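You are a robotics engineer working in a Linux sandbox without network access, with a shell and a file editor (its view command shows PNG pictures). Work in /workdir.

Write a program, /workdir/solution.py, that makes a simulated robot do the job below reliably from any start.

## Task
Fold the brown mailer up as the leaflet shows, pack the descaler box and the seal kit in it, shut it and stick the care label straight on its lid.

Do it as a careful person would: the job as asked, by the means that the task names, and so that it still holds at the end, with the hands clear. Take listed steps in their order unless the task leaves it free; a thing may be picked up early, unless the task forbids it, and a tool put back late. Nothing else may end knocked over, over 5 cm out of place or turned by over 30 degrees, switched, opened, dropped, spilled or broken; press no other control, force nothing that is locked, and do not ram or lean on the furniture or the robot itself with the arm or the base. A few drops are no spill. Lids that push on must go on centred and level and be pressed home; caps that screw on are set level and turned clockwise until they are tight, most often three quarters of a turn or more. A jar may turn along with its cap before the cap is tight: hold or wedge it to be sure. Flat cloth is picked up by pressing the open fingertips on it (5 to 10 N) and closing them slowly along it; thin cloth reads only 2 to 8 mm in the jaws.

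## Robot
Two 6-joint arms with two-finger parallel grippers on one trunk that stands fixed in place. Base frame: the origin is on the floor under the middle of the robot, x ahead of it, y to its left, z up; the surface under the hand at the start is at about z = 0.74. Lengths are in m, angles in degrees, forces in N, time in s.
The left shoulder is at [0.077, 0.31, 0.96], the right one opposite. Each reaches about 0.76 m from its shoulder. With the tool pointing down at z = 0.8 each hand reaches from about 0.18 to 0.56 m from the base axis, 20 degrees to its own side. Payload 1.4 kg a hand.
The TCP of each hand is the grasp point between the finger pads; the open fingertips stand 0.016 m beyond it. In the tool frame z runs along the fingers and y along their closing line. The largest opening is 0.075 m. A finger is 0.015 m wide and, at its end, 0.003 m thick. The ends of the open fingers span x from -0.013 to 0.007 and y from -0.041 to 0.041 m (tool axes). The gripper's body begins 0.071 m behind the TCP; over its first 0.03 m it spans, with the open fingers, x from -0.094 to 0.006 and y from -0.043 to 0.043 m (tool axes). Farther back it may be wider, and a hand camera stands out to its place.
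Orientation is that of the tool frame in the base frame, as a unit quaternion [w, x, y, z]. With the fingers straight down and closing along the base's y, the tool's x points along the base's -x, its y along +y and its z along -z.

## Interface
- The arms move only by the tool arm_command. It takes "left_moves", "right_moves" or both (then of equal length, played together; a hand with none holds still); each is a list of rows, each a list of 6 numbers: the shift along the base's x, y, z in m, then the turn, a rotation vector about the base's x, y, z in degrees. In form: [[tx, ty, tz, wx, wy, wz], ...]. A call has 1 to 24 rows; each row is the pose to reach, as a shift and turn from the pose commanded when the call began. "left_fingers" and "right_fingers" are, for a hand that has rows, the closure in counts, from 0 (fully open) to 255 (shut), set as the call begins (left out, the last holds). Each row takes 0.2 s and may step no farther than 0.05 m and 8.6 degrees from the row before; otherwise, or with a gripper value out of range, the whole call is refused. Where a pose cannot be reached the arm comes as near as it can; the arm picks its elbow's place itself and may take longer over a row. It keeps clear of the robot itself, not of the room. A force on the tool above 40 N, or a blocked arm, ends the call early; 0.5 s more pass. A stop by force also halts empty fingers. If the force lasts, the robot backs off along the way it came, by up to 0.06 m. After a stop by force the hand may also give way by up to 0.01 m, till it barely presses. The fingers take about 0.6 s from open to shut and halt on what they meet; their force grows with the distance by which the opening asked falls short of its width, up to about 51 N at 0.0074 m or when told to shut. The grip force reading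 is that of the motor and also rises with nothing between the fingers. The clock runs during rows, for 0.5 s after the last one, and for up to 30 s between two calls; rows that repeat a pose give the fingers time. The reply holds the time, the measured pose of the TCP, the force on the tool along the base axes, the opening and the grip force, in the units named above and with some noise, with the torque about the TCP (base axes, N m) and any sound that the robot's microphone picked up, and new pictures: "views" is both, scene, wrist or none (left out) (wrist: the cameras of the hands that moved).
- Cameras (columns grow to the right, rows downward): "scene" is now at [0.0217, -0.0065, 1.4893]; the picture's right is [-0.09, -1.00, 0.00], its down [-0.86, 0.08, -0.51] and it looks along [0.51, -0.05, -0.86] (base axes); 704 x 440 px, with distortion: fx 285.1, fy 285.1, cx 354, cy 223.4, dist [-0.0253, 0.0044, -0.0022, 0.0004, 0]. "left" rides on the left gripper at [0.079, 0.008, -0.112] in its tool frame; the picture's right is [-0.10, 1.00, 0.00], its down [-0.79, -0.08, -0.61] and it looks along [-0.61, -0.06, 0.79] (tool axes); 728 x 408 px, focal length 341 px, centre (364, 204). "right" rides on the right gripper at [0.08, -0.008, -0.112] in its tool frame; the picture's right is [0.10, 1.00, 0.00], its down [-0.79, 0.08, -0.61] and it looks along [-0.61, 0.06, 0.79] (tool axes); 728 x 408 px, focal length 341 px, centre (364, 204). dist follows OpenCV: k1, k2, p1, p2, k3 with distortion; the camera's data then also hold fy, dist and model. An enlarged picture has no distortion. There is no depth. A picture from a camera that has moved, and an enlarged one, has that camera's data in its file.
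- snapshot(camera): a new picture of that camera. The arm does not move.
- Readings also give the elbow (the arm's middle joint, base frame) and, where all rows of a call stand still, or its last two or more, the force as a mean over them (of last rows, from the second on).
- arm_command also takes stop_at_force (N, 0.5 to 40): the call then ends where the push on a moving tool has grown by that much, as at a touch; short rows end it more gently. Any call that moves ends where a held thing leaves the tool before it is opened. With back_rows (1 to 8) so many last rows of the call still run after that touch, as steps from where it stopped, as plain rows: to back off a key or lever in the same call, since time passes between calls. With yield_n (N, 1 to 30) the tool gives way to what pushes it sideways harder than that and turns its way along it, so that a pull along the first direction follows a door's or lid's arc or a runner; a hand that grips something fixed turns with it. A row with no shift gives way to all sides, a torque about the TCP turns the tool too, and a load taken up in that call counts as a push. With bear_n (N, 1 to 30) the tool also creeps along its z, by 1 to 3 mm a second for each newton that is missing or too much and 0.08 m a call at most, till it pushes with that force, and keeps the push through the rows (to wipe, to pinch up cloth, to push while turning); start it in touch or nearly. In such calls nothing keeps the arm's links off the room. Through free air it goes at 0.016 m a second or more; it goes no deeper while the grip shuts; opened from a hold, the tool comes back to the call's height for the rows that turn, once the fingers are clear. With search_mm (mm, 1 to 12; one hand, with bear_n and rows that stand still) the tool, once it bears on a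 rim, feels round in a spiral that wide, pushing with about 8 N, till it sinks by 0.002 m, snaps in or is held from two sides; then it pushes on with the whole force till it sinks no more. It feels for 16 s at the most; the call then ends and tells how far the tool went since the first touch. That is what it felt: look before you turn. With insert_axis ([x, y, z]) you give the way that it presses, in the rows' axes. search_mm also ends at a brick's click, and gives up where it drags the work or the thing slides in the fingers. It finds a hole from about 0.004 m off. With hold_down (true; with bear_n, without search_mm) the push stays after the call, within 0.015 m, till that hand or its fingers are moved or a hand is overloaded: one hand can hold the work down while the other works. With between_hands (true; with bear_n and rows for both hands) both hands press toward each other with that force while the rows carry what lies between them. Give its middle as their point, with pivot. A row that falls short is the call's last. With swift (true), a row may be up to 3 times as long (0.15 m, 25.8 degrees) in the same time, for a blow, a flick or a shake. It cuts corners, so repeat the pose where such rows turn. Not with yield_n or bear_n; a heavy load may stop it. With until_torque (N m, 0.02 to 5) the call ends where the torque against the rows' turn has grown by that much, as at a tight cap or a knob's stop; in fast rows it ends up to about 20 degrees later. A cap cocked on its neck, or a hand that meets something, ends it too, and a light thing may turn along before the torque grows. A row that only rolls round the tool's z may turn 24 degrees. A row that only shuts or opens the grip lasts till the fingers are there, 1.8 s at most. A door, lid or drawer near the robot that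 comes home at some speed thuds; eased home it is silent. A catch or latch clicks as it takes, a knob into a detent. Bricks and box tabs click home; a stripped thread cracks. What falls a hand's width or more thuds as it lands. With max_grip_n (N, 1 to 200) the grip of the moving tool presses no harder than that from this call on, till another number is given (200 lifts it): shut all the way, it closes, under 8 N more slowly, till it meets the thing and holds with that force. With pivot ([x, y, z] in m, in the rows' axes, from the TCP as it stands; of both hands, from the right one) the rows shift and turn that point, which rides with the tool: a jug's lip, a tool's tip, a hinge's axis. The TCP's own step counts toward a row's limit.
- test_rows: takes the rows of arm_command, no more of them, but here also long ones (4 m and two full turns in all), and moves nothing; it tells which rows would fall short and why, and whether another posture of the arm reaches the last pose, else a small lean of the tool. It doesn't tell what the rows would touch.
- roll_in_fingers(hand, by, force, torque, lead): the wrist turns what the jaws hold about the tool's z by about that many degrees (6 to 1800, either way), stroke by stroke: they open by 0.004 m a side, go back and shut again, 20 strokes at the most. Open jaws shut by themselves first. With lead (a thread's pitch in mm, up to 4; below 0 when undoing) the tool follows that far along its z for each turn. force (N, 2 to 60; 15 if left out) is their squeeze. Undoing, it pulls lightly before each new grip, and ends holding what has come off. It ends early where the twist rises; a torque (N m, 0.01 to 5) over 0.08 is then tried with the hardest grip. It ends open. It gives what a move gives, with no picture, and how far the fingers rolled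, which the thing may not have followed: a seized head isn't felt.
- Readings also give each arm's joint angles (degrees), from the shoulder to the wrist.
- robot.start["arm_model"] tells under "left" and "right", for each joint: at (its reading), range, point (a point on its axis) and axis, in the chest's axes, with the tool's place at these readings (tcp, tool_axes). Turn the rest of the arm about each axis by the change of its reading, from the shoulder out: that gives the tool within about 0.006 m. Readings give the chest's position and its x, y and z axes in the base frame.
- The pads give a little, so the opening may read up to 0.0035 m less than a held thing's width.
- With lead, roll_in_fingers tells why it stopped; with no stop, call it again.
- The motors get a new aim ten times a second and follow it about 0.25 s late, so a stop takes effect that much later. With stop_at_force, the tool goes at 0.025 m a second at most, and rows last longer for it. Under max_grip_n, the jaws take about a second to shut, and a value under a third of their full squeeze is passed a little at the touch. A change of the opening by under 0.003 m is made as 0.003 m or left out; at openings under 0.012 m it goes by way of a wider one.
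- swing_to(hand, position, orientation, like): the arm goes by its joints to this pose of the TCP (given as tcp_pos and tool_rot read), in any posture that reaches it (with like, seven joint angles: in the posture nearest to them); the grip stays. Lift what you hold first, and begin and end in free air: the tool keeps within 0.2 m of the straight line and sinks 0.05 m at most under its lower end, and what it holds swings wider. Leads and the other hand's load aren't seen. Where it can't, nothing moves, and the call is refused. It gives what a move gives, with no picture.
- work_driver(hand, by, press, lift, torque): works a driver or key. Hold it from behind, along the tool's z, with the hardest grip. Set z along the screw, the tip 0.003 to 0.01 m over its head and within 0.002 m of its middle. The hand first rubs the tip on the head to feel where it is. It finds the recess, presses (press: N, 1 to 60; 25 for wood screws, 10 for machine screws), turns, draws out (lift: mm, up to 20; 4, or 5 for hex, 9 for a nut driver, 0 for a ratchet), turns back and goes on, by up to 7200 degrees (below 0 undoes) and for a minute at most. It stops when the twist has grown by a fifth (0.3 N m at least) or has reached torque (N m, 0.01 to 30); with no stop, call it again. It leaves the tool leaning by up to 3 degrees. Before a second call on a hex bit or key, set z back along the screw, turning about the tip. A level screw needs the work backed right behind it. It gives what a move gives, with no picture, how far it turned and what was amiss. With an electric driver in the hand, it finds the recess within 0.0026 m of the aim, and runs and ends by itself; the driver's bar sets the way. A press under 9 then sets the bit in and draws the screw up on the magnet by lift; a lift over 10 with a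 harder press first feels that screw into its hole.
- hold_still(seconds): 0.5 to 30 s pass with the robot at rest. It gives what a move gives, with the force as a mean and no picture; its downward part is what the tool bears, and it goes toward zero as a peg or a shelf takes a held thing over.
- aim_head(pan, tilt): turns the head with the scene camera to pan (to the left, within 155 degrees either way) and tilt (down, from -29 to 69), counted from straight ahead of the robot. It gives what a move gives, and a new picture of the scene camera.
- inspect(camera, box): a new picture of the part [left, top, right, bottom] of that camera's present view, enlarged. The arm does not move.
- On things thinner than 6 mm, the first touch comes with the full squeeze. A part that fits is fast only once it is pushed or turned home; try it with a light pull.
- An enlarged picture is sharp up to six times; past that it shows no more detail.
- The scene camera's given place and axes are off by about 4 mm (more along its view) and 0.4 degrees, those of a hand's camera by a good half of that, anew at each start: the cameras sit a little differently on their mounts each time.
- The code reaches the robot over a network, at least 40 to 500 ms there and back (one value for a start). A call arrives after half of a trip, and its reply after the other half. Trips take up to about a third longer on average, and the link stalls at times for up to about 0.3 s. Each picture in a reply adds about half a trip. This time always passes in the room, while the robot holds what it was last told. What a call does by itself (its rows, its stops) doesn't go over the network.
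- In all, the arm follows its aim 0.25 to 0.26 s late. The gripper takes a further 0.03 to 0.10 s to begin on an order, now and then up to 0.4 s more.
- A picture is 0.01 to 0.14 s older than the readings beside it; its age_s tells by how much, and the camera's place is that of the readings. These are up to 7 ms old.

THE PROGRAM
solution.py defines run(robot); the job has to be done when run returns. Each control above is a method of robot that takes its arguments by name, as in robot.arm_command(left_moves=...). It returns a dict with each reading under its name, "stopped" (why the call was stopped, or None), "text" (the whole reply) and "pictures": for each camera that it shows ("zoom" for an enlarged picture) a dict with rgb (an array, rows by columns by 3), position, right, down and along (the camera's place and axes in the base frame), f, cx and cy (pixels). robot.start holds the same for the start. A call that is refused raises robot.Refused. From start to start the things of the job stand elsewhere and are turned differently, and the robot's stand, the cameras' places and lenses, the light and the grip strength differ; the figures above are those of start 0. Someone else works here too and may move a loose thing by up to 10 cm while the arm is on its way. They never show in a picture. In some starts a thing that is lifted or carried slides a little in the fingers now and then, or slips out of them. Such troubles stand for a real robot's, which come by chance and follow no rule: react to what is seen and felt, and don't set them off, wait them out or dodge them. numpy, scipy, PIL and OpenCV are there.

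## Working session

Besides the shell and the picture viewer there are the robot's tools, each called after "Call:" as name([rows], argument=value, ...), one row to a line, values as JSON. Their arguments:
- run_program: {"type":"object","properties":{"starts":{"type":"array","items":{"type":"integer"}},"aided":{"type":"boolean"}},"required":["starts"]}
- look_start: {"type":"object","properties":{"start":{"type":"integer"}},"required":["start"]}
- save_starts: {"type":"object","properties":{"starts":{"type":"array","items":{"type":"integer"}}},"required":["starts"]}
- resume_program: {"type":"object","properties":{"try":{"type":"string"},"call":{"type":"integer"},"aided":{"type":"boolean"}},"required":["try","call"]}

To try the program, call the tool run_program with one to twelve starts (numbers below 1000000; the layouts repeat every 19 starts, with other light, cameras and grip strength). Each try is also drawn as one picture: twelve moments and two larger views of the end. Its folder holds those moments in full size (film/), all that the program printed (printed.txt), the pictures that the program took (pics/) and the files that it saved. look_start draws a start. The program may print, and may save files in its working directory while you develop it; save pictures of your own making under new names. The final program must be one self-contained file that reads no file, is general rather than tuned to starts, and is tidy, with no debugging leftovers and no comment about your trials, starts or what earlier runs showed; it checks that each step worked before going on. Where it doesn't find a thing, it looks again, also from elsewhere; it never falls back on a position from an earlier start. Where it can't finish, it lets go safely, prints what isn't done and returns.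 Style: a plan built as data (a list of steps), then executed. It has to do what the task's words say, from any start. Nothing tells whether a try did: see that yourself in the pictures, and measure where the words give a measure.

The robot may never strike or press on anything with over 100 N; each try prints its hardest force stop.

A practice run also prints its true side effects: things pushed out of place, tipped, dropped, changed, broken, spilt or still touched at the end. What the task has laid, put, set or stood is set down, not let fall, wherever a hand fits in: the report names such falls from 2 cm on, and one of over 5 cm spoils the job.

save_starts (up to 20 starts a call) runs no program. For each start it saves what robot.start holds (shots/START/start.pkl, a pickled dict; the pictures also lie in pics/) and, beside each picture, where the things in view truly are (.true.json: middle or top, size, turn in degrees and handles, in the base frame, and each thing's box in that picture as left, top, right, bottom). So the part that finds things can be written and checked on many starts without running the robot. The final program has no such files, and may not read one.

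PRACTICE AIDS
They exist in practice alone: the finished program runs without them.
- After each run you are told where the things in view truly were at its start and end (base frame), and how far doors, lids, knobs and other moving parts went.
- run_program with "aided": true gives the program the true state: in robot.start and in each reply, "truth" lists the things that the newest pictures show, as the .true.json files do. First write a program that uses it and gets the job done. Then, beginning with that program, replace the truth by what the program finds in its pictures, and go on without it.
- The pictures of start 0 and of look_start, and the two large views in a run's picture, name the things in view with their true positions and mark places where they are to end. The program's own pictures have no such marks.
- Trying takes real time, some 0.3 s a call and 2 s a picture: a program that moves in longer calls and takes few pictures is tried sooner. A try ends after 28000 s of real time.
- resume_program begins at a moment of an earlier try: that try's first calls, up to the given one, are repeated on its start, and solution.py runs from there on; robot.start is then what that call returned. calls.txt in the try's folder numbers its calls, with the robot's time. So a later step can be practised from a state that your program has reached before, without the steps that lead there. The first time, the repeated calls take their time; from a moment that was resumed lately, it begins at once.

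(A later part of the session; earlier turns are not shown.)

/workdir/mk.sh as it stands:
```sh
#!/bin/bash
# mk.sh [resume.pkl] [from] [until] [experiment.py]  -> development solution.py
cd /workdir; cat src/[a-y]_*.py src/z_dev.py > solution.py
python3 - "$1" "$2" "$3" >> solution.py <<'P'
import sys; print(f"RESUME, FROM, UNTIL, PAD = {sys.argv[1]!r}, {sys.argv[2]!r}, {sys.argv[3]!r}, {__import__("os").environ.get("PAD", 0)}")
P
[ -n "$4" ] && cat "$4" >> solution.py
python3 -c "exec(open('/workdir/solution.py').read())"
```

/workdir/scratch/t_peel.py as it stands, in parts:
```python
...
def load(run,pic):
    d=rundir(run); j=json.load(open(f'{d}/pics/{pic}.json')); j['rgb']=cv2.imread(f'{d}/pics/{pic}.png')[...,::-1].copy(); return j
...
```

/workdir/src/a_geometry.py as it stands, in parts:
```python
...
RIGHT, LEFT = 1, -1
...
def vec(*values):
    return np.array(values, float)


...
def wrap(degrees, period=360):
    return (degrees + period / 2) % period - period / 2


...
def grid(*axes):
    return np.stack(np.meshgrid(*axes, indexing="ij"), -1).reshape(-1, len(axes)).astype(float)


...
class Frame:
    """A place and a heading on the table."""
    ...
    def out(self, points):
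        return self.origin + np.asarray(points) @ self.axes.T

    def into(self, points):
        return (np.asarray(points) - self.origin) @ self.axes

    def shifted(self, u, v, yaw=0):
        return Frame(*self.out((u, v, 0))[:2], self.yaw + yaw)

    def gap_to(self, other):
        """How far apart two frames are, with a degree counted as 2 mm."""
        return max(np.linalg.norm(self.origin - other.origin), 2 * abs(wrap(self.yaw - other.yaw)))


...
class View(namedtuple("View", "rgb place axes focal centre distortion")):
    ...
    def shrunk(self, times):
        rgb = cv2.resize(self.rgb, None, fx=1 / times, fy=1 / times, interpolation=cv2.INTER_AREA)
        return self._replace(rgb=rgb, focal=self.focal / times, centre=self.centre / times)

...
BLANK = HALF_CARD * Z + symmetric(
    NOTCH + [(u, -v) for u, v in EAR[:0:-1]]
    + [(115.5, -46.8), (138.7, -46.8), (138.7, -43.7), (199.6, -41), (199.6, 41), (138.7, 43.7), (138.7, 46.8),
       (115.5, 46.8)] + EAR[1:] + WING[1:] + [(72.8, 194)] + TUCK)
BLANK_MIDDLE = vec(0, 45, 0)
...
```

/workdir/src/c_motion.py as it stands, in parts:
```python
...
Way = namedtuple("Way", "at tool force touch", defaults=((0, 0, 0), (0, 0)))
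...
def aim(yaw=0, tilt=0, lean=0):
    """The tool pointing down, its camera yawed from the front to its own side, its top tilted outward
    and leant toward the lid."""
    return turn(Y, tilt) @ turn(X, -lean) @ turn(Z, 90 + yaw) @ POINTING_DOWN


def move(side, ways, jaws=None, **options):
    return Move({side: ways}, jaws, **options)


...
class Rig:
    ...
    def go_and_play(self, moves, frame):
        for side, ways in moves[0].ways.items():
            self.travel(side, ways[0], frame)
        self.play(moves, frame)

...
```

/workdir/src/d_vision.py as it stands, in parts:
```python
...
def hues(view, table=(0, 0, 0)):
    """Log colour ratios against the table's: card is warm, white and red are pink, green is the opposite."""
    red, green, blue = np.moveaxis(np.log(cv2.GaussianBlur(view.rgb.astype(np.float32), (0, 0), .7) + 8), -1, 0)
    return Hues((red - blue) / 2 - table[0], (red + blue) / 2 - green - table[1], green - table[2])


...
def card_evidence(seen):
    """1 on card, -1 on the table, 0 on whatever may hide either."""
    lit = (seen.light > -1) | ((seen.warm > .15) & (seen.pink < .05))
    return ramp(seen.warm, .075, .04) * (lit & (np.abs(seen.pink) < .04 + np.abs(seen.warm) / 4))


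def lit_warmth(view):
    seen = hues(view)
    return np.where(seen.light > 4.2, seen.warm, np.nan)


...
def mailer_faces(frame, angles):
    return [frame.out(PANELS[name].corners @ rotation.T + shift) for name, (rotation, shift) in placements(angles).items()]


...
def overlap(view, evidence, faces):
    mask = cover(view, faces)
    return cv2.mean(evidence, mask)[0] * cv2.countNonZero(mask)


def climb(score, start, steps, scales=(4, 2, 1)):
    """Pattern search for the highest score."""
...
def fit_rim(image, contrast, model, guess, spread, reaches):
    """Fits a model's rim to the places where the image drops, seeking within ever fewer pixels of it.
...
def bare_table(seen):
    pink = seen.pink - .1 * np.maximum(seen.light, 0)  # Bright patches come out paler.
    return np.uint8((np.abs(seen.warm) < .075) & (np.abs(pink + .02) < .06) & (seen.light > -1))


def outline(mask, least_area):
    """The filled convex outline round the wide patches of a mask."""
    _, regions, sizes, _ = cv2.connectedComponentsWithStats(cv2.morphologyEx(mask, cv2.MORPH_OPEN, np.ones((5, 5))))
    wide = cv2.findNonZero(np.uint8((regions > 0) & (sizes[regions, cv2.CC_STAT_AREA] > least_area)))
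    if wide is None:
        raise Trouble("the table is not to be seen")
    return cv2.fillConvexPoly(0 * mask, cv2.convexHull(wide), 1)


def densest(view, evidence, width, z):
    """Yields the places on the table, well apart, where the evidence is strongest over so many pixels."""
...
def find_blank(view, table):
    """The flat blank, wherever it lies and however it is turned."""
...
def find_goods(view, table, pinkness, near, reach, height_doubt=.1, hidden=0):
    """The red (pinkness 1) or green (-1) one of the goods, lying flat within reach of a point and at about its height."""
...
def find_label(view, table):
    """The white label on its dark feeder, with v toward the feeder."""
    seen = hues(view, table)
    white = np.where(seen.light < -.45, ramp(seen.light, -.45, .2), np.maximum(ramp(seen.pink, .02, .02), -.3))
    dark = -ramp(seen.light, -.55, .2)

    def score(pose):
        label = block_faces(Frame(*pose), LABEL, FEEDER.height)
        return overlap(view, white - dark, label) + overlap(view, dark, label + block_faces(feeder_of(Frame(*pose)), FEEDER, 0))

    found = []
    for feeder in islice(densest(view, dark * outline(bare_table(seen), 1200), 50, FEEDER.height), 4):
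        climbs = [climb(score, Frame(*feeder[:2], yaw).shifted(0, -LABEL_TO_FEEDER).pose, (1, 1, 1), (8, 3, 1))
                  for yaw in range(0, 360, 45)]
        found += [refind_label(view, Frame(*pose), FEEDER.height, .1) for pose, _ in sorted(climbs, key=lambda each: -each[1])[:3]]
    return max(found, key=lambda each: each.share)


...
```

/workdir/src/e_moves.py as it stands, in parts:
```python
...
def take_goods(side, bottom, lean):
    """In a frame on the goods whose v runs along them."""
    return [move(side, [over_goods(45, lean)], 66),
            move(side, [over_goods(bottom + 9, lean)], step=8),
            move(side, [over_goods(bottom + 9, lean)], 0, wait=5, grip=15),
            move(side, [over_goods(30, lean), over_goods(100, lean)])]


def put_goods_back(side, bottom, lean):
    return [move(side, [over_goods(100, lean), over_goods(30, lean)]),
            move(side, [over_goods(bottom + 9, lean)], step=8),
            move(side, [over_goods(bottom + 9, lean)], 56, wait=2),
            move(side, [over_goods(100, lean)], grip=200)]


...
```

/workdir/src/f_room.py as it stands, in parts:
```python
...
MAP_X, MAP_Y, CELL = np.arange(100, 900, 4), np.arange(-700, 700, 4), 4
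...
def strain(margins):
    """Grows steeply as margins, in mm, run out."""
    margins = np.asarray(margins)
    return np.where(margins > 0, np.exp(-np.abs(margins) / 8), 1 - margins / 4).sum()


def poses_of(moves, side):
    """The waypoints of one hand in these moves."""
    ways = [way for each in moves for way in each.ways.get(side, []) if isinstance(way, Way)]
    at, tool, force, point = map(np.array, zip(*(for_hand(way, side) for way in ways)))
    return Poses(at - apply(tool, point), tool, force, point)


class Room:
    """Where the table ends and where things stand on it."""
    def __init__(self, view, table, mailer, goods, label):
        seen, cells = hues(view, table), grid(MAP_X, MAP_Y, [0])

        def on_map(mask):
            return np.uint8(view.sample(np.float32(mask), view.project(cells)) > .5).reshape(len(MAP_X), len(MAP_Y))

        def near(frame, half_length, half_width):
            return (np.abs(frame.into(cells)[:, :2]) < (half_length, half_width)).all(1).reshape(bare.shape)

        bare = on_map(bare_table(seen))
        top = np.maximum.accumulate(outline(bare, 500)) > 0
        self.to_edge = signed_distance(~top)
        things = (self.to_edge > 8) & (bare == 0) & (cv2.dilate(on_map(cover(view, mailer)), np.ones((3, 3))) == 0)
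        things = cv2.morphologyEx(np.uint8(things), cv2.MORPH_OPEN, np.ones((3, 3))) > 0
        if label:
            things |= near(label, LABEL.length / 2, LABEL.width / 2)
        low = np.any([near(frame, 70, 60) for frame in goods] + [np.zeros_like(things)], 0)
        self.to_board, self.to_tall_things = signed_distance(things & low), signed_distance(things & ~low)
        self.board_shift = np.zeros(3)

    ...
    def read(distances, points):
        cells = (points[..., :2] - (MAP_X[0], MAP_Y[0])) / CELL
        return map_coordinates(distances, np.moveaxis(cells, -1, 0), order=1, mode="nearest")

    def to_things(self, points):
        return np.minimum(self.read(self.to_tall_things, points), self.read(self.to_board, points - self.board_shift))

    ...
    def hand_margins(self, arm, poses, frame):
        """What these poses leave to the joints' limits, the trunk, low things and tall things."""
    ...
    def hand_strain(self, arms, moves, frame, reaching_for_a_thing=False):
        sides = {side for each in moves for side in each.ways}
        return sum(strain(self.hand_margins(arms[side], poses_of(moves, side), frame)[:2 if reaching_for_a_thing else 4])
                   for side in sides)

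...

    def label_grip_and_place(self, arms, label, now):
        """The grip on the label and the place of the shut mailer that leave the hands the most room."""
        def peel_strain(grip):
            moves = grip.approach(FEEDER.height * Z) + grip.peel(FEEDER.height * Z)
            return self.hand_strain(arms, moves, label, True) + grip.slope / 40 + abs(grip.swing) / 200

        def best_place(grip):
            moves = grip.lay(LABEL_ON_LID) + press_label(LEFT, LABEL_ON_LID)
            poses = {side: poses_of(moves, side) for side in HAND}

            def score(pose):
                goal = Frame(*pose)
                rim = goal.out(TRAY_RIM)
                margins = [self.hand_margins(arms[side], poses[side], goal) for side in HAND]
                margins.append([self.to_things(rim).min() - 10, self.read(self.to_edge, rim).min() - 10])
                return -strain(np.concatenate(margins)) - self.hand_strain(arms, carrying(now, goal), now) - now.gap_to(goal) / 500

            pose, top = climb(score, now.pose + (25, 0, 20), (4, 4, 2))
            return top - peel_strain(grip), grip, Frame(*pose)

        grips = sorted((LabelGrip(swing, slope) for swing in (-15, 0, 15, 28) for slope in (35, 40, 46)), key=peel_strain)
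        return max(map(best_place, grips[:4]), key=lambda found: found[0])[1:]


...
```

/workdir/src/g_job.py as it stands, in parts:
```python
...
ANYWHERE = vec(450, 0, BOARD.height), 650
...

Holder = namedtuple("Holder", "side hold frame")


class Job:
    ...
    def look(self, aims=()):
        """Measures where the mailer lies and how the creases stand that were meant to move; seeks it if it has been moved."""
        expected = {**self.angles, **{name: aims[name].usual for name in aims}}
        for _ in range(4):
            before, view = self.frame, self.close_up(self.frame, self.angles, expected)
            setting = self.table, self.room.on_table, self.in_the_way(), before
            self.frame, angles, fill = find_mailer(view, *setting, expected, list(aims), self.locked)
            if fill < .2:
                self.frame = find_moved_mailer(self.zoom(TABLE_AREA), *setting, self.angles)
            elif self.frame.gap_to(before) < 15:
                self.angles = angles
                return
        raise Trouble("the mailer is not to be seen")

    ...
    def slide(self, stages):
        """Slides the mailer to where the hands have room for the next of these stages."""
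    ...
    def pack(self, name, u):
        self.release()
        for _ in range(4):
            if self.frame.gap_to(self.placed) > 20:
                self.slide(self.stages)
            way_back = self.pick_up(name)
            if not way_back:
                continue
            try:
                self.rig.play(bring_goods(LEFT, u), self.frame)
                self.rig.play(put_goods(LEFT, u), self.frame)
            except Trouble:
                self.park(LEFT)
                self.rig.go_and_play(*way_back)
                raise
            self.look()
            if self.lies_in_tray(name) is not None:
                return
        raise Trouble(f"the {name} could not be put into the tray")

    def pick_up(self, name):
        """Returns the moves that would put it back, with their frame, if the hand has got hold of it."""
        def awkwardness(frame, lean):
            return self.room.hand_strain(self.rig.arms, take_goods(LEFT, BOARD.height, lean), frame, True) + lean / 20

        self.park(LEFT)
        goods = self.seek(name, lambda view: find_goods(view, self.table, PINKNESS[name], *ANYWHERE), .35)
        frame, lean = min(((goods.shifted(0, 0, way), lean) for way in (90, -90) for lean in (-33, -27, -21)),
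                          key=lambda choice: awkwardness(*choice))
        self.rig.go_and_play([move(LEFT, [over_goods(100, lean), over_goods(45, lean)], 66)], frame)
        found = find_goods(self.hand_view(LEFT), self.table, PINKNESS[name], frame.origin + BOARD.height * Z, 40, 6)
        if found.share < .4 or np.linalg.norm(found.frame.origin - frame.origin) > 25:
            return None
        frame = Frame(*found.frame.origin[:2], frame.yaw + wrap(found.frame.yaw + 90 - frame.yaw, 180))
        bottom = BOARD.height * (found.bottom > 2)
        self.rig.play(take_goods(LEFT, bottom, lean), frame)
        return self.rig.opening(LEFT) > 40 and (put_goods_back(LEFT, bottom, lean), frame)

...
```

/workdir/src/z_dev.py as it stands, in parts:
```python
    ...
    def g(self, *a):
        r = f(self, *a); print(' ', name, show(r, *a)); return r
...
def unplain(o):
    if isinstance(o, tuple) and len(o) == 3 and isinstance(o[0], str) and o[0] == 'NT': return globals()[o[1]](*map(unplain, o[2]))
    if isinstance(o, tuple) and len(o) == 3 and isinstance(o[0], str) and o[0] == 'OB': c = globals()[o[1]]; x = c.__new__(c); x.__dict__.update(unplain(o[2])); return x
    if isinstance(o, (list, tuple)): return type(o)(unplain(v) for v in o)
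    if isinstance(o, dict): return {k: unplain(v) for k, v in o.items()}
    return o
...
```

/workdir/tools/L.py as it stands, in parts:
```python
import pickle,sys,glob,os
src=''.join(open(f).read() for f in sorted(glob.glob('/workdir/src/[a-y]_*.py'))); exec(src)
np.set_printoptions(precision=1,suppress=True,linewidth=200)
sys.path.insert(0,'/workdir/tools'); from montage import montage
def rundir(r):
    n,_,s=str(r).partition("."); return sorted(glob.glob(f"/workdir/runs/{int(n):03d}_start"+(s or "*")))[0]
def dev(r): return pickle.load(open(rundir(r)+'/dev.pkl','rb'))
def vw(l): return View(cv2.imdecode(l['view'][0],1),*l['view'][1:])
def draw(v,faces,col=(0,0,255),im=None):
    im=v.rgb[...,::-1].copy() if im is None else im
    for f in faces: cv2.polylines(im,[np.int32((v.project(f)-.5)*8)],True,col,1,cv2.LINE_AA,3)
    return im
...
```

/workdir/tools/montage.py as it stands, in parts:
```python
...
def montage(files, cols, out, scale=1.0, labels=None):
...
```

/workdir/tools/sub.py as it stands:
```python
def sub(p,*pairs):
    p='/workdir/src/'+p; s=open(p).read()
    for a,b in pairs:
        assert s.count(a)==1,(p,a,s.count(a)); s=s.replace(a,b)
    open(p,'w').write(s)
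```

```bash
cd /workdir; cat > scratch/t_fb.py <<'E'
exec(open('/workdir/tools/L.py').read())
D=dev(sys.argv[1]); m=D['rooms'][int(sys.argv[2])]; view=vw(m); table=m['table']
small, warmth, blank = view.shrunk(2), lit_warmth(view), BLANK - BLANK_MIDDLE
seen = hues(small, table)
evidence = np.where(outline(bare_table(seen), 300), card_evidence(seen), np.float32(-.3))
middle = next(densest(small, evidence, 35, 0)); print(middle)
found = sorted((climb(lambda pose: overlap(small, evidence, [Frame(*pose).out(blank)]), vec(*middle[:2], yaw), (4, 4, 2)) for yaw in range(0, 360, 20)), key=lambda each: -each[1])
for pose,s in found[:12]:
    f=fit_rim(warmth, .06, lambda pose: (view, [Frame(*pose).out(blank)]), pose, vec(20, 20, 10), (8, 4, 2)); print(pose,round(s),f.values,f.matches,round(f.share,2))
ev=cv2.resize(np.uint8(127+127*evidence),view.rgb.shape[1::-1])
montage([draw(view,mailer_faces(Frame(*m['frame']),{})),np.dstack([ev]*3)],2,'/workdir/scratch/m.png',1.0,[0,1])
E
python3 scratch/t_fb.py 96.193 2
```

```text
[270.  10.   0.]
[350. -10. 276.] 5804 [344.3 -29.3 275.8] 48 0.11
[350. -10. 276.] 5804 [344.3 -29.3 275.8] 48 0.11
[358. -18. 280.] 5792 [341.9 -21.4 274.3] 47 0.11
[350. -18.  90.] 5762 [349.7 -18.8  89.5] 215 0.48
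[350. -18.  90.] 5762 [349.7 -18.8  89.5] 215 0.48
[350.  14.  22.] 5748 [354.4  22.6  17.2] 44 0.1
[350.  14. 382.] 5748 [354.4  22.6 377.2] 44 0.1
[358.   6.  28.] 5746 [342.5   7.9  25.6] 18 0.04
[358.   6. 388.] 5746 [342.5   7.9 385.6] 18 0.04
[370.  -2. 140.] 5656 [372.2 -11.1 140.8] 32 0.07
[370.  -2. 140.] 5656 [372.2 -11.1 140.8] 32 0.07
[374. -30.  40.] 5629 [374.3 -26.7  38.9] 36 0.08
```

View /workdir/scratch/m.png

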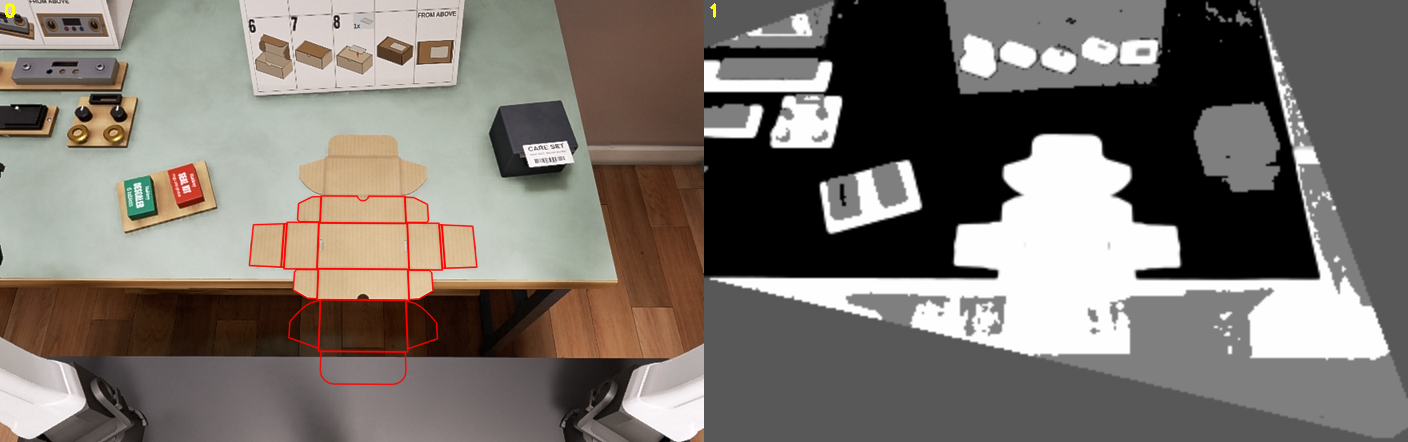

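```bash
cd /workdir; python3 - <<'E'
exec(open('tools/sub.py').read())
sub('d_vision.py',('''def outline(mask, least_area):
    """The filled convex outline round the wide patches of a mask."""
    _, regions, sizes, _ = cv2.connectedComponentsWithStats(cv2.morphologyEx(mask, cv2.MORPH_OPEN, np.ones((5, 5))))
    wide = cv2.findNonZero(np.uint8((regions > 0) & (sizes[regions, cv2.CC_STAT_AREA] > least_area)))
''','''def outline(mask):
    """The filled convex outline round the large patches of a mask."""
    _, regions, sizes, _ = cv2.connectedComponentsWithStats(cv2.morphologyEx(mask, cv2.MORPH_OPEN, np.ones((5, 5))))
    areas = sizes[regions, cv2.CC_STAT_AREA] * (regions > 0)
    wide = cv2.findNonZero(np.uint8(areas > areas.max() / 6))
'''),('outline(bare_table(seen), 300)','outline(bare_table(seen))'),('outline(bare_table(seen), 1200)','outline(bare_table(seen))'),
('''    middle = next(densest(small, evidence, 35, 0))
''',''),
('''                    for yaw in range(0, 360, 20)), key=lambda each: -each[1])
    fits = [fit_rim(warmth, .06, lambda pose: (view, [Frame(*pose).out(blank)]), pose, vec(20, 20, 10), (8, 4, 2))
            for pose, _ in found[:8]]''','''                    for middle in islice(densest(small, evidence, 35, 0), 2) for yaw in range(0, 360, 24)), key=lambda each: -each[1])
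    fits = [fit_rim(warmth, .06, lambda pose: (view, [Frame(*pose).out(blank)]), pose, vec(20, 20, 10), (8, 4, 2))
            for pose, _ in found[:12]]'''))
sub('f_room.py',('outline(bare, 500)','outline(bare)'))
E
PAD=1900 ./mk.sh; cat > scratch/t_all.py <<'E'
exec(open('/workdir/tools/L.py').read())
import time
part=int(sys.argv[1]); files=sorted(f for f in glob.glob('/workdir/runs/*/dev.pkl') if int(f.split('/')[3][:3])>=int(sys.argv[2]))
for f in files[part::2]:
    D=pickle.load(open(f,'rb')); o=f.split('/')[3]
    for m in (D.get('rooms') or [])[:1]+(D.get('rooms') or [])[2:3]:
        v=vw(m); t=m['truth']; b=find_blank(v,m['table']); M=t.get('brown mailer')
        G=[find_goods(v,m['table'],p,*ANYWHERE) for p in (-1,1)]; L=find_label(v,m['table'])
        R=Room(v,m['table'],mailer_faces(b.frame,{}),[g.frame for g in G if g.frame],L.frame)
        edge=[MAP_X[(R.to_edge[:,np.searchsorted(MAP_Y,y)]>0).argmax()] for y in (-200,0,200)]
        e=lambda fr,n,per=360:'?' if n not in t or fr is None else f"{np.linalg.norm(fr.origin[:2]-np.array(t[n]['centre'][:2])*1000):.0f}/{wrap(fr.yaw-t[n]['yaw'],per):.0f}"
        o+=f" | {e(b.frame,'brown mailer')} {b.share:.2f} g{G[0].share:.2f},{G[1].share:.2f} L{e(L.frame,'care label')} {L.share:.2f} e{edge[0]},{edge[1]},{edge[2]}"
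    print(o,flush=True)
E
(python3 scratch/t_all.py 0 93 > scratch/a.txt 2>&1 & python3 scratch/t_all.py 1 93 > scratch/b.txt 2>&1; wait); sort scratch/a.txt scratch/b.txt
```

```text
093_start10 | 4/0 0.98 g0.79,0.89 L5/0 1.00 e188,184,184 | 2/0 1.00 g0.76,0.89 L0/0 1.00 e188,188,188
093_start12 | 5/0 0.92 g0.76,0.90 L6/-0 1.00 e336,332,332 | 2/-0 0.82 g0.77,0.90 L2/-0 1.00 e332,328,328
093_start13 | 6/-0 0.81 g0.71,0.76 L6/-0 1.00 e232,232,232 | 2/0 1.00 g0.70,0.80 L2/-0 1.00 e232,232,232
093_start16 | 8/0 0.87 g0.64,0.56 L8/0 0.96 e276,276,276 | 6/0 1.00 g0.63,0.57 L7/-0 0.97 e284,284,284
094_start10 | 4/0 0.98 g0.79,0.89 L5/0 1.00 e188,184,184 | 2/0 1.00 g0.74,0.86 L0/0 1.00 e188,188,192
094_start11 | 5/-0 0.84 g0.69,0.66 L7/-0 1.00 e184,184,188 | 2/0 0.89 g0.66,0.66 L3/-0 1.00 e188,188,188
094_start12 | 5/0 0.92 g0.78,0.93 L6/-0 1.00 e336,336,332 | 2/0 0.81 g0.78,0.89 L2/0 1.00 e332,328,328
094_start2 | 6/-0 1.00 g0.76,0.61 L6/0 1.00 e176,176,180 | 5/-0 1.00 g0.77,0.61 L3/0 1.00 e184,184,184
094_start3 | 2/-0 0.94 g0.75,0.84 L4/0 1.00 e332,332,332 | 1/-0 0.80 g0.71,0.83 L3/-0 1.00 e332,332,332
094_start4 | 4/0 0.84 g0.61,0.60 L7/-0 0.99 e280,280,280 | 5/0 0.88 g0.65,0.59 L5/-0 0.99 e288,288,288
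095_start11
096_start192 | 6/-0 0.84 g0.77,0.82 L8/0 1.00 e188,188,188 | 2/0 1.00 g0.77,0.66 L1/0 1.00 e188,188,192
096_start193 | 4/-0 0.96 g0.66,0.80 L4/-0 0.99 e336,336,336 | 3/-0 0.81 g0.68,0.80 L4/-0 1.00 e328,332,332
096_start195 | 6/-0 0.94 g0.68,0.57 L8/0 0.98 e236,236,232 | 3/1 1.00 g0.64,0.53 L5/0 0.98 e232,232,228
096_start196 | 8/0 0.92 g0.76,0.64 L10/-1 1.00 e276,276,276 | 4/0 1.00 g0.70,0.65 L1/-0 1.00 e280,280,280
096_start198 | 9/-0 0.90 g0.62,0.79 L10/1 0.96 e288,288,288 | 1/0 1.00 g0.66,0.72 L3/0 0.98 e280,280,280
096_start199 | 3/0 0.82 g0.68,0.72 L3/0 1.00 e280,280,280 | 3/0 1.00 g0.71,0.75 L3/0 1.00 e280,280,280
096_start204 | 9/0 1.00 g0.71,0.63 L11/0 0.77 e184,184,180 | 8/-0 1.00 g0.70,0.70 L11/0 0.98 e188,188,188
096_start208 | 4/-0 0.96 g0.82,0.93 L3/-0 0.94 e180,180,184 | 2/-0 1.00 g0.84,0.93 L1/-0 0.96 e188,188,188
```

```bash
cd /workdir; grep -v '^=' runs/096_start208/printed.txt | cut -c1-230 | sed -n '/\[23\]/,$p' | head -30; grep -v '^=' runs/096_start192/printed.txt | cut -c1-200 | sed -n '/\[28\]/,/\[31\]/p'; python3 tools/lg.py 96.192 378 394 | cut -c1-200
```

```text
[23] make room for packing and shutting  goal [377. -46. -91.] [137. 146.  82.] [33. 37. 49. 23.] [73. 37. 46. 49.] 0.10 now 0.14

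[24] pack the descaler box  #324 [368.1 -46.8 -94.5] e[ 0.1 -1.8  0.5] s0.97 
  #340 [368.4 -47.7 -94.2] e[-0.6 -1.7 -0.2] s0.78 
  lies_in_tray [25.8  4.5  0. ]

[25] pack the seal kit   ! 349 left hand out of reach, approached as far as the arm can: row 2 (row 2: the arm would meet the robot's body; short by 0.009 m and 0.0 degrees)
Trying again to pack the seal kit, as a hand fell short of its path.
  #360 [368.4 -47.7 -94.2] e[-0.6 -1.7 -0.2] s0.78 
  goal [377. -46. -91.] [137. 146.  82.] [33. 37. 49. 23.] [73. 37. 46. 49.] 0.10 now 0.15
   ! 370 left hand out of reach, approached as far as the arm can: row 2 (row 2: the arm would meet the robot's body; short by 0.008 m and 0.0 degrees)
MOVED
  #47 descaler box [-22.  17.  -2.] near 53 in clear the board out of the way
  #47 seal kit [-21.  16.  -1.] near 136 in clear the board out of the way
  #47 care set board [-21.  17.  -1.] near 96 in clear the board out of the way

 TROUBLE in [25] pack the seal kit: a hand fell short of its path calls 372 real 644 sim 959.2 clicks 2 retries ['351 pack the seal kit'] box [369. -46. -94.] seal [-338. -144.   17.] y148 t0 desc [27.  4. 11.] y89 t0 care [420. -
[28] fold in the left lid wing h0.3  #378 [387.8 -81.3 -91.9] e[ 1.8 -0.3  0.1] s0.68 lid=-2/-2 llw=100/98

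[29] turn the right lid wing forward  #380 [387.7 -82.8 -91.6] e[ 1.7 -1.8  0.4] s0.70 
  #383 [386.7 -82.6 -90.7] e[ 0.7 -1.6  1.3] s0.66 
 h-0.2  #392 [381.6 -58.3 -94.4] e[ 0.6 -1.3  0.6] s0.66 lid=-1/-0 rlw=57/54
  #393 [382.5 -58.5 -94.9] e[ 1.5 -1.5  0.1] s0.66 lid=-0/-0 rlw=57/54

[30] fold in the right lid wing  goal [384.5 -31.5 -91.9] [101. 152.  89.] [34. 38. 67. 32.] [48. 50. 45. 49.] 0.05 now 0.13
  #395 [382.8 -58.3 -95.1] e[ 0.8 -1.3 -0.1] s0.69 
  #398 [382.6 -58.5 -95. ] e[ 0.6 -1.5  0. ] s0.67 
 h-0.0  #404 [383.2 -59.  -95.2] e[ 1.2 -2.  -0.2] s0.65 lid=-2/-2 rlw=99/98

[31] crease the tuck flap h0.2  #414 [384.1 -59.3 -95.5] e[ 1.1 -1.3 -0.5] s0.58 lid=-2/-1 tf=44/44
#379 r[190 -22 114]e[-1 0 -1]w0 @[386. -81. 0.] -92.0 t0
#382 l[-79 -12 60]e[0 0 0]w0 
#384 r[139 50 160]e[-1 -1 0]w36 @[386. -82. 0.] -92.0 t0
#385 r[110 48 113]e[-1 -1 -1]w36 
#386 r[109 49 111]e[-2 0 -2]w1 lid=1 rlw=-5
#387 r[ 66 12 114]e[ 9 -4 -2]w1 lid=-4 rlw=99
#388 rlw=113 @[386. -83. 0.] -92.0 t0
#389 r[ 96 13 111]e[ 1 -1 -2]w1 rlw=53
#390 r[ 96 13 111]e[ 1 -2 -2]w24 
#391 r[190 -21 114]e[ 0 -1 -1]w24 lid=-0 @[381. -57. 0.] -95.0 t0
#394 l[-165 -25 116]e[ 0 -1 1]w0 @[382. -57. 0.] -95.0 t0
```

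```bash
cd /workdir; cat > scratch/t_pk.py <<'E'
exec(open('/workdir/tools/L.py').read())
job=unplain(pickle.load(open(glob.glob('/workdir/runs/096_start208/s24_*.pkl')[0],'rb'))[2]); R,arms=job.room,job.rig.arms
for g in job.goods:
  print(g.pose)
  for way in (90,-90):
    fr=g.shifted(0,0,way)
    for lean in (-33,-27,-21,-15,-8,0):
        p=poses_of(take_goods(LEFT,8,lean),LEFT); print(' ',way,lean,R.hand_margins(arms[LEFT],p,fr)[:2].round(), end='')
    print()
print(job.frame.pose)
for lean in (-33,-27,-21,-15):
    mv=[move(LEFT,[Way((28,v,z),aim(0,0,lean)) for v,z in ((3,80),(8,18),(7,11))])]; print(lean,R.hand_margins(arms[LEFT],poses_of(mv,LEFT),job.frame).round())
E
python3 scratch/t_pk.py; python3 tools/lg.py 96.208 341 351; sed -n 1,200p src/b_arm.py
```

```text
[313.1 245.1  49.1]
  90 -33 [-53.  86.]  90 -27 [-39.  79.]  90 -21 [-25.  71.]  90 -15 [-11.  65.]  90 -8 [ 5. 57.]  90 0 [23. 49.]
  -90 -33 [86. 11.]  -90 -27 [91. 17.]  -90 -21 [97. 23.]  -90 -15 [104.  30.]  -90 -8 [115.  43.]  -90 0 [127.  53.]
[247.7 296.5  54. ]
  90 -33 [-79.  26.]  90 -27 [-64.  22.]  90 -21 [-48.  17.]  90 -15 [-31.  10.]  90 -8 [-11.   2.]  90 0 [ 13. -10.]
  -90 -33 [ 35. -30.]  -90 -27 [ 39. -27.]  -90 -21 [ 45. -24.]  -90 -15 [ 53. -14.]  -90 -8 [65.  0.]  -90 0 [80. 15.]
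[368.4 -47.7 -94.2]
-33 [154.  37. 146. 201.]
-27 [133.  45. 147. 190.]
-21 [112.  55. 149. 179.]
-15 [ 92.  66. 151. 169.]
#342 l[-510 -138 189]e[-1 -2 -1]w52 @[369. -46. 0.] -94.0 t0
#344 l[-336 -147 105]e[-5 1 5]w52 
#345 
#346 l[-331 -149 43]e[ 1 -1 -2]w66 
#348 l[-341 -148 42]e[ 0 -3 -3]w66 
#349 l[-341 -145 39]e[-1 0 22]w66 
# ---------------------------------------------------------------- the arms

SHOULDER_OFFSET, UPPER_ARM, FOREARM, WRIST = 20, 264, vec(245, 0, 60), 74
ELBOW_STRAIGHT = -np.degrees(np.arctan2(FOREARM[0], FOREARM[2]))
TOOL_AT_ZERO = np.column_stack([-Z, Y, X])
WRIST_TO_TCP = vec(43.9, 0, 166.4)
FINGERTIP = vec(.5, 0, 16)
BLADE = vec(*[(x, way * half, -back) for x, back, half in ((6.5, 0, 1.7), (-5.5, 0, 1.7), (7, 8, 3.1), (-12.8, 8, 3.1))
              for way in (1, -1)])
PRESSED_CARD = 1
LINK_MASSES = vec(1.47, .98, .47, .4, .6)
JOINT_STIFFNESS = vec(80, 80, 80, 20, 10, 10) * 1000
JOINT_FRICTION = vec(.14, .4, .24, .33, .22, .18)
# An arm's errors: joint offsets, the shoulder's shift and turn, the camera's, and four joints' sag.
USUAL_ERRORS = np.r_[np.zeros(18), .05, .08, .35, .3]
ERROR_SPREAD = vec(.7, .7, .7, 2, 2, 2.5, 8, 8, 5, .6, .6, .6, 2, 2, 2, .22, .22, .22, .06, .08, .35, .3)
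# Balls that roughly fill a hand: their middles in the tool's frame, and their radii.
HAND_BALLS = vec((-4, 0, 2, 15), (-20, 0, -30, 30), *((x, y, -82, 36) for x in (-18, -70) for y in (-22, 22)),
                 (-44, 0, -125, 42), (-44, 0, -166, 45), (20, 0, -135, 14), (48, 0, -128, 14), (80, 0, -118, 22))
Sighting = namedtuple("Sighting", "joints mount_place mount_axes place axes weight")


class Arm:
    """Kinematics of one arm, as its motors read it and as its hand camera shows it to be."""

    def __init__(self, side, start):
        model = start["arm_model"][HAND[side]]
        chest = np.array(start["chest position"]) * 1000 - TABLE_TOP
        self.base = chest + np.array(model["point"][0]) * (1000, 1000, 0)
        ranges = np.delete(np.array(model["range"]), 2, 0) - vec(0, 0, 90, 0, 90, 0)[:, None]
        self.low, self.high = np.sort(ranges * vec(side, 1, 1, 1, side, side)[:, None]).T
        self.low[2] = max(self.low[2], ELBOW_STRAIGHT + 5)
        self.errors = USUAL_ERRORS
        self.sightings = self.touches = ()

    def chain(self, joints):
        """Points on the six joint axes with the TCP after them, the axes, and the tool's orientation."""
        yaw, shoulder, elbow, pitch, swing, roll = np.moveaxis(joints, -1, 0)
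        plane = turn(Z, yaw)
        wrist = plane @ turn(Y, shoulder + elbow + pitch)
        tool = wrist @ turn(Z, -swing) @ turn(X, roll) @ TOOL_AT_ZERO
        links = [np.broadcast_to(self.base, tool.shape[:-1]), plane @ X * SHOULDER_OFFSET,
                 plane @ turn(Y, shoulder) @ Z * UPPER_ARM, plane @ turn(Y, shoulder + elbow) @ FOREARM,
                 wrist @ X * WRIST, np.zeros(tool.shape[:-1]), tool @ WRIST_TO_TCP]
        axes = [plane @ Z, plane @ Y, plane @ Y, plane @ Y, -wrist @ Z, tool @ Z]
        return np.cumsum(links, 0), np.array(axes), tool

    def forward(self, joints):
        points, _, tool = self.chain(joints)
        return points[-1], tool

    def inverse(self, tcp, tool):
        """Joint angles for poses of the TCP; nan where they are out of reach."""
        wrist = tcp - tool @ WRIST_TO_TCP - self.base
        yaw = heading(wrist)
        rest = turn(Z, -yaw) @ tool @ TOOL_AT_ZERO.T
        swing = np.arcsin(np.clip(-rest[..., 1, 0], -1, 1))
        slope = np.arctan2(-rest[..., 2, 0], rest[..., 0, 0])
        roll = np.arctan2(-rest[..., 1, 2], rest[..., 1, 1])
        out = np.hypot(wrist[..., 0], wrist[..., 1]) - SHOULDER_OFFSET - WRIST * np.cos(slope)
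        up = wrist[..., 2] + WRIST * np.sin(slope)
        forearm = np.linalg.norm(FOREARM)
        cosine = (out ** 2 + up ** 2 - UPPER_ARM ** 2 - forearm ** 2) / (2 * UPPER_ARM * forearm)
        bend = np.arccos(np.where(np.abs(cosine) < 1, cosine, np.nan))
        shoulder = np.arctan2(out, up) - np.arctan2(forearm * np.sin(bend), UPPER_ARM + forearm * cosine)
        elbow = bend + np.radians(ELBOW_STRAIGHT)
        return np.stack([yaw, *np.degrees([shoulder, elbow, wrap(slope - shoulder - elbow, 2 * np.pi), swing, roll])], -1)

    def margin(self, joints):
        """Roughly how far the hand can go on before a joint is at its limit or the arm is stretched out."""
        to_limit = 3 * np.minimum(joints - self.low, self.high - joints).min(-1)
        to_stretch = (UPPER_ARM + np.linalg.norm(FOREARM)) / 8 * np.radians(joints[..., 2] - ELBOW_STRAIGHT) ** 2
        return np.nan_to_num(np.minimum(to_limit, to_stretch), nan=-270)

    def give(self, joints, force, point):
        """How far the soft joints give when they push with this force at this point of the tool."""
        points, axes, tool = self.chain(joints)
        lever = points[-1] + apply(tool, point) - points[:6]
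        return np.degrees(np.moveaxis((np.cross(lever, force) * axes).sum(-1), 0, -1) / JOINT_STIFFNESS)

    def slack(self, joints, errors):
        """How far each joint truly stands from its reading."""
        points, axes, tool = self.chain(joints)
        middles = [*(points[1:4] + points[2:5]) / 2, points[5], points[5] + tool @ Z * 85]
        slack = errors[:6] + 0 * joints
        for joint in (1, 2, 3, 4):
            moment = sum(np.cross(middle - points[joint], -.00981 * mass * Z)
                         for middle, mass in zip(middles[joint - 1:], LINK_MASSES[joint - 1:]))
            slack[..., joint] += errors[17 + joint] * (moment * axes[joint]).sum(-1)
        return slack

    def true_pose(self, joints, errors=None):
        errors = self.errors if errors is None else errors
        tcp, tool = self.forward(joints + self.slack(joints, errors))
        askew = from_rotvec(errors[9:12])
        return self.base + errors[6:9] + (tcp - self.base) @ askew.T, askew @ tool

    def joints_for(self, tcp, tool):
        """The joint readings at which the TCP truly is at these poses."""
        askew = from_rotvec(self.errors[9:12])
        joints = self.inverse(self.base + (tcp - self.base - self.errors[6:9]) @ askew, askew.T @ tool)
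        return joints - self.slack(joints - self.errors[:6], self.errors)

    def balls(self, joints):
        """Middles and radii of balls that roughly fill the forearm and the hand."""
        tcp, tool = self.true_pose(joints)
        points, axes, _ = self.chain(joints)
        links = [*np.linspace(*points[2:4], 7), points[4], points[4] - 50 * axes[4]]
        return [(at, 50) for at in links] + [(tcp + tool @ ball[:3], ball[3]) for ball in HAND_BALLS]

    def camera_pose(self, joints, mount_place, mount_axes, errors):
        tcp, tool = self.true_pose(joints, errors)
        return tcp + apply(tool, mount_place + errors[12:15]), tool @ from_rotvec(errors[15:18]) @ mount_axes

    def mount(self, view, joints):
        tcp, tool = self.forward(joints)
        return (view.place - tcp) @ tool, tool.T @ view.axes

    def true_view(self, view, joints):
        place, axes = self.camera_pose(joints, *self.mount(view, joints), self.errors)
        return view._replace(place=place, axes=axes)

    def sight(self, view, joints, faces):
        """Measures the camera's true pose by its picture of the flat blank, and learns from it."""
        believed = self.true_view(view, joints)
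        fit = fit_rim(lit_warmth(view), .06, lambda change: (believed.moved(change), faces), np.zeros(6),
                      vec(20, 20, 20, 4, 4, 4), (40, 25, 12, 6, 4, 3) if len(self.sightings) < 3 else (15, 8, 4, 3))
        if fit.matches < 130:
            return False
        measured = believed.moved(fit.values)
        # The arm also stands a little off in ways that no model catches, about its TCP.
        about_tcp = np.eye(6)
        about_tcp[:3, 3:] = -np.cross(np.eye(3), np.radians(self.true_pose(joints)[0] - measured.place)).T
        doubt = np.linalg.inv(fit.information) + about_tcp * vec(.5, .5, .4, .12, .12, .12) ** 2 @ about_tcp.T
        self.sightings += (Sighting(joints, *self.mount(view, joints), measured.place, measured.axes,
                                    np.linalg.inv(np.linalg.cholesky(doubt))),)
        self.learn()
        return True

    def touch(self, joints):
        """Learns from the closed fingers resting on the flat blank."""
        self.touches += (joints,)
        self.learn()

    def learn(self):
        """Fits the arm's errors to the camera poses that were measured and to the touches."""
        seen = Sighting(*map(np.array, zip(*self.sightings)))

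        def misfit(errors):
            place, axes = self.camera_pose(seen.joints, seen.mount_place, seen.mount_axes, errors)
            off = np.hstack([place - seen.place, to_rotvec(axes @ seen.axes.transpose(0, 2, 1))])
            heights = vec(*((tcp + (FINGERTIP + BLADE) @ tool.T)[:, 2].min() for tcp, tool in
                            (self.true_pose(joints, errors) for joints in self.touches)))
            return np.r_[(errors - USUAL_ERRORS) / ERROR_SPREAD, apply(seen.weight, off).ravel(), (heights - PRESSED_CARD) / .4]

        self.errors = least_squares(misfit, self.errors, loss="soft_l1", f_scale=2, max_nfev=15).x
```

```bash
cd /workdir; python3 - <<'E'
exec(open('tools/sub.py').read())
sub('g_job.py',('''        for _ in range(4):
            if self.frame.gap_to(self.placed) > 20:
                self.slide(self.stages)
            way_back = self.pick_up(name)
            if not way_back:
                continue
            try:
''','''        for _ in range(5):
            if self.frame.gap_to(self.placed) > 20:
                self.slide(self.stages)
            grasp = self.pick_up(name)
            if not grasp:
                continue
            if grasp.lean > -20:
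                # Only a leaning hand fits in before the lid, so the goods go first to where the hand can lean.
                self.rig.go_and_play(set_goods_down(LEFT, 0, grasp.lean), self.room.free_spot(self.rig.arms, self.frame, grasp.lean))
                continue
            try:
'''),('''                self.rig.go_and_play(*way_back)
''','''                self.rig.go_and_play(set_goods_down(LEFT, grasp.bottom, grasp.lean), grasp.frame)
'''),('''        """Returns the moves that would put it back, with their frame, if the hand has got hold of it."""
''','''        """Returns where and how the left hand took one of the goods, if it has got hold of it."""
'''),('for lean in (-33, -27, -21)),','for lean in (-33, -27, -21, -8, 0, 8)),'),
('''(put_goods_back(LEFT, bottom, lean), frame)''','''Grasp(frame, bottom, lean)'''),
('''Holder = namedtuple("Holder", "side hold frame")
''','''Holder = namedtuple("Holder", "side hold frame")
Grasp = namedtuple("Grasp", "frame bottom lean")
'''))
sub('e_moves.py',('def put_goods_back(','def set_goods_down('))
sub('f_room.py',('''    def label_grip_and_place(''','''    def free_spot(self, arms, mailer, lean):
        """A bare place left of the mailer where goods can be set down and taken again by a hand that leans well over."""
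        def spot_strain(spot):
            rim = spot.out(grid([-45, 0, 45], [-45, 0, 45], [0]))
            margins = self.to_things(rim).min(), self.read(self.to_edge, rim).min(), -mailer.into(rim)[:, 0].max() - 130
            return strain(margins) + self.hand_strain(arms, take_goods(LEFT, 0, lean) + take_goods(LEFT, 0, -33), spot)

        return min((Frame(x, y, -90) for x, y in grid(np.arange(280, 560, 20), np.arange(60, 460, 20))), key=spot_strain)

    def label_grip_and_place('''))
E
PAD=1900 ./mk.sh; cat > scratch/t_fs.py <<'E'
exec(open('/workdir/tools/L.py').read())
import time
for f in sorted(glob.glob('/workdir/runs/09[46]*/s24_*.pkl')):
    job=unplain(pickle.load(open(f,'rb'))[2]); R,arms=job.room,job.rig.arms; t=time.time(); s=R.free_spot(arms,job.frame,0); rim=s.out(grid([-45, 0, 45], [-45, 0, 45], [0]))
    print(f.split('/')[3],s.pose,R.to_things(rim).min().round(),R.read(R.to_edge,rim).min().round(),(-job.frame.into(rim)[:, 0].max() - 130).round(),R.hand_margins(arms[LEFT],poses_of(take_goods(LEFT,0,0)+take_goods(LEFT,0,-33),LEFT),s).round(),round(time.time()-t,1))
E
python3 scratch/t_fs.py
```

```text
094_start10 [500. 320. -90.] 29.0 271.0 164.0 [ 38. 159.  14.  25.] 0.5
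094_start11 [440. 240. -90.] 31.0 211.0 18.0 [91. 98. 41. 39.] 0.7
094_start12 [440. 420. -90.] 83.0 71.0 334.0 [ 69. 106.  67.  65.] 0.8
094_start2 [480. 240. -90.] 27.0 255.0 150.0 [ 31. 149.  14.  45.] 0.8
094_start4 [400. 440. -90.] 33.0 71.0 323.0 [81. 60. 51. 65.] 0.7
096_start192 [460. 120. -90.] 26.0 227.0 29.0 [ 25. 125.  22.  74.] 0.7
096_start195 [500. 220. -90.] 33.0 231.0 17.0 [ 24. 163.  29. 101.] 0.7
096_start196 [400. 440. -90.] 49.0 83.0 288.0 [83. 67. 51. 57.] 0.5
096_start198 [400. 440. -90.] 49.0 79.0 310.0 [99. 58. 59. 61.] 0.5
096_start199 [400. 440. -90.] 32.0 79.0 286.0 [93. 61. 50. 57.] 0.5
096_start204 [360. 360. -90.] 55.0 131.0 307.0 [66. 19. 43.  9.] 0.6
096_start208 [480. 240. -90.] 58.0 251.0 117.0 [ 54. 141.  14.  52.] 0.6
```

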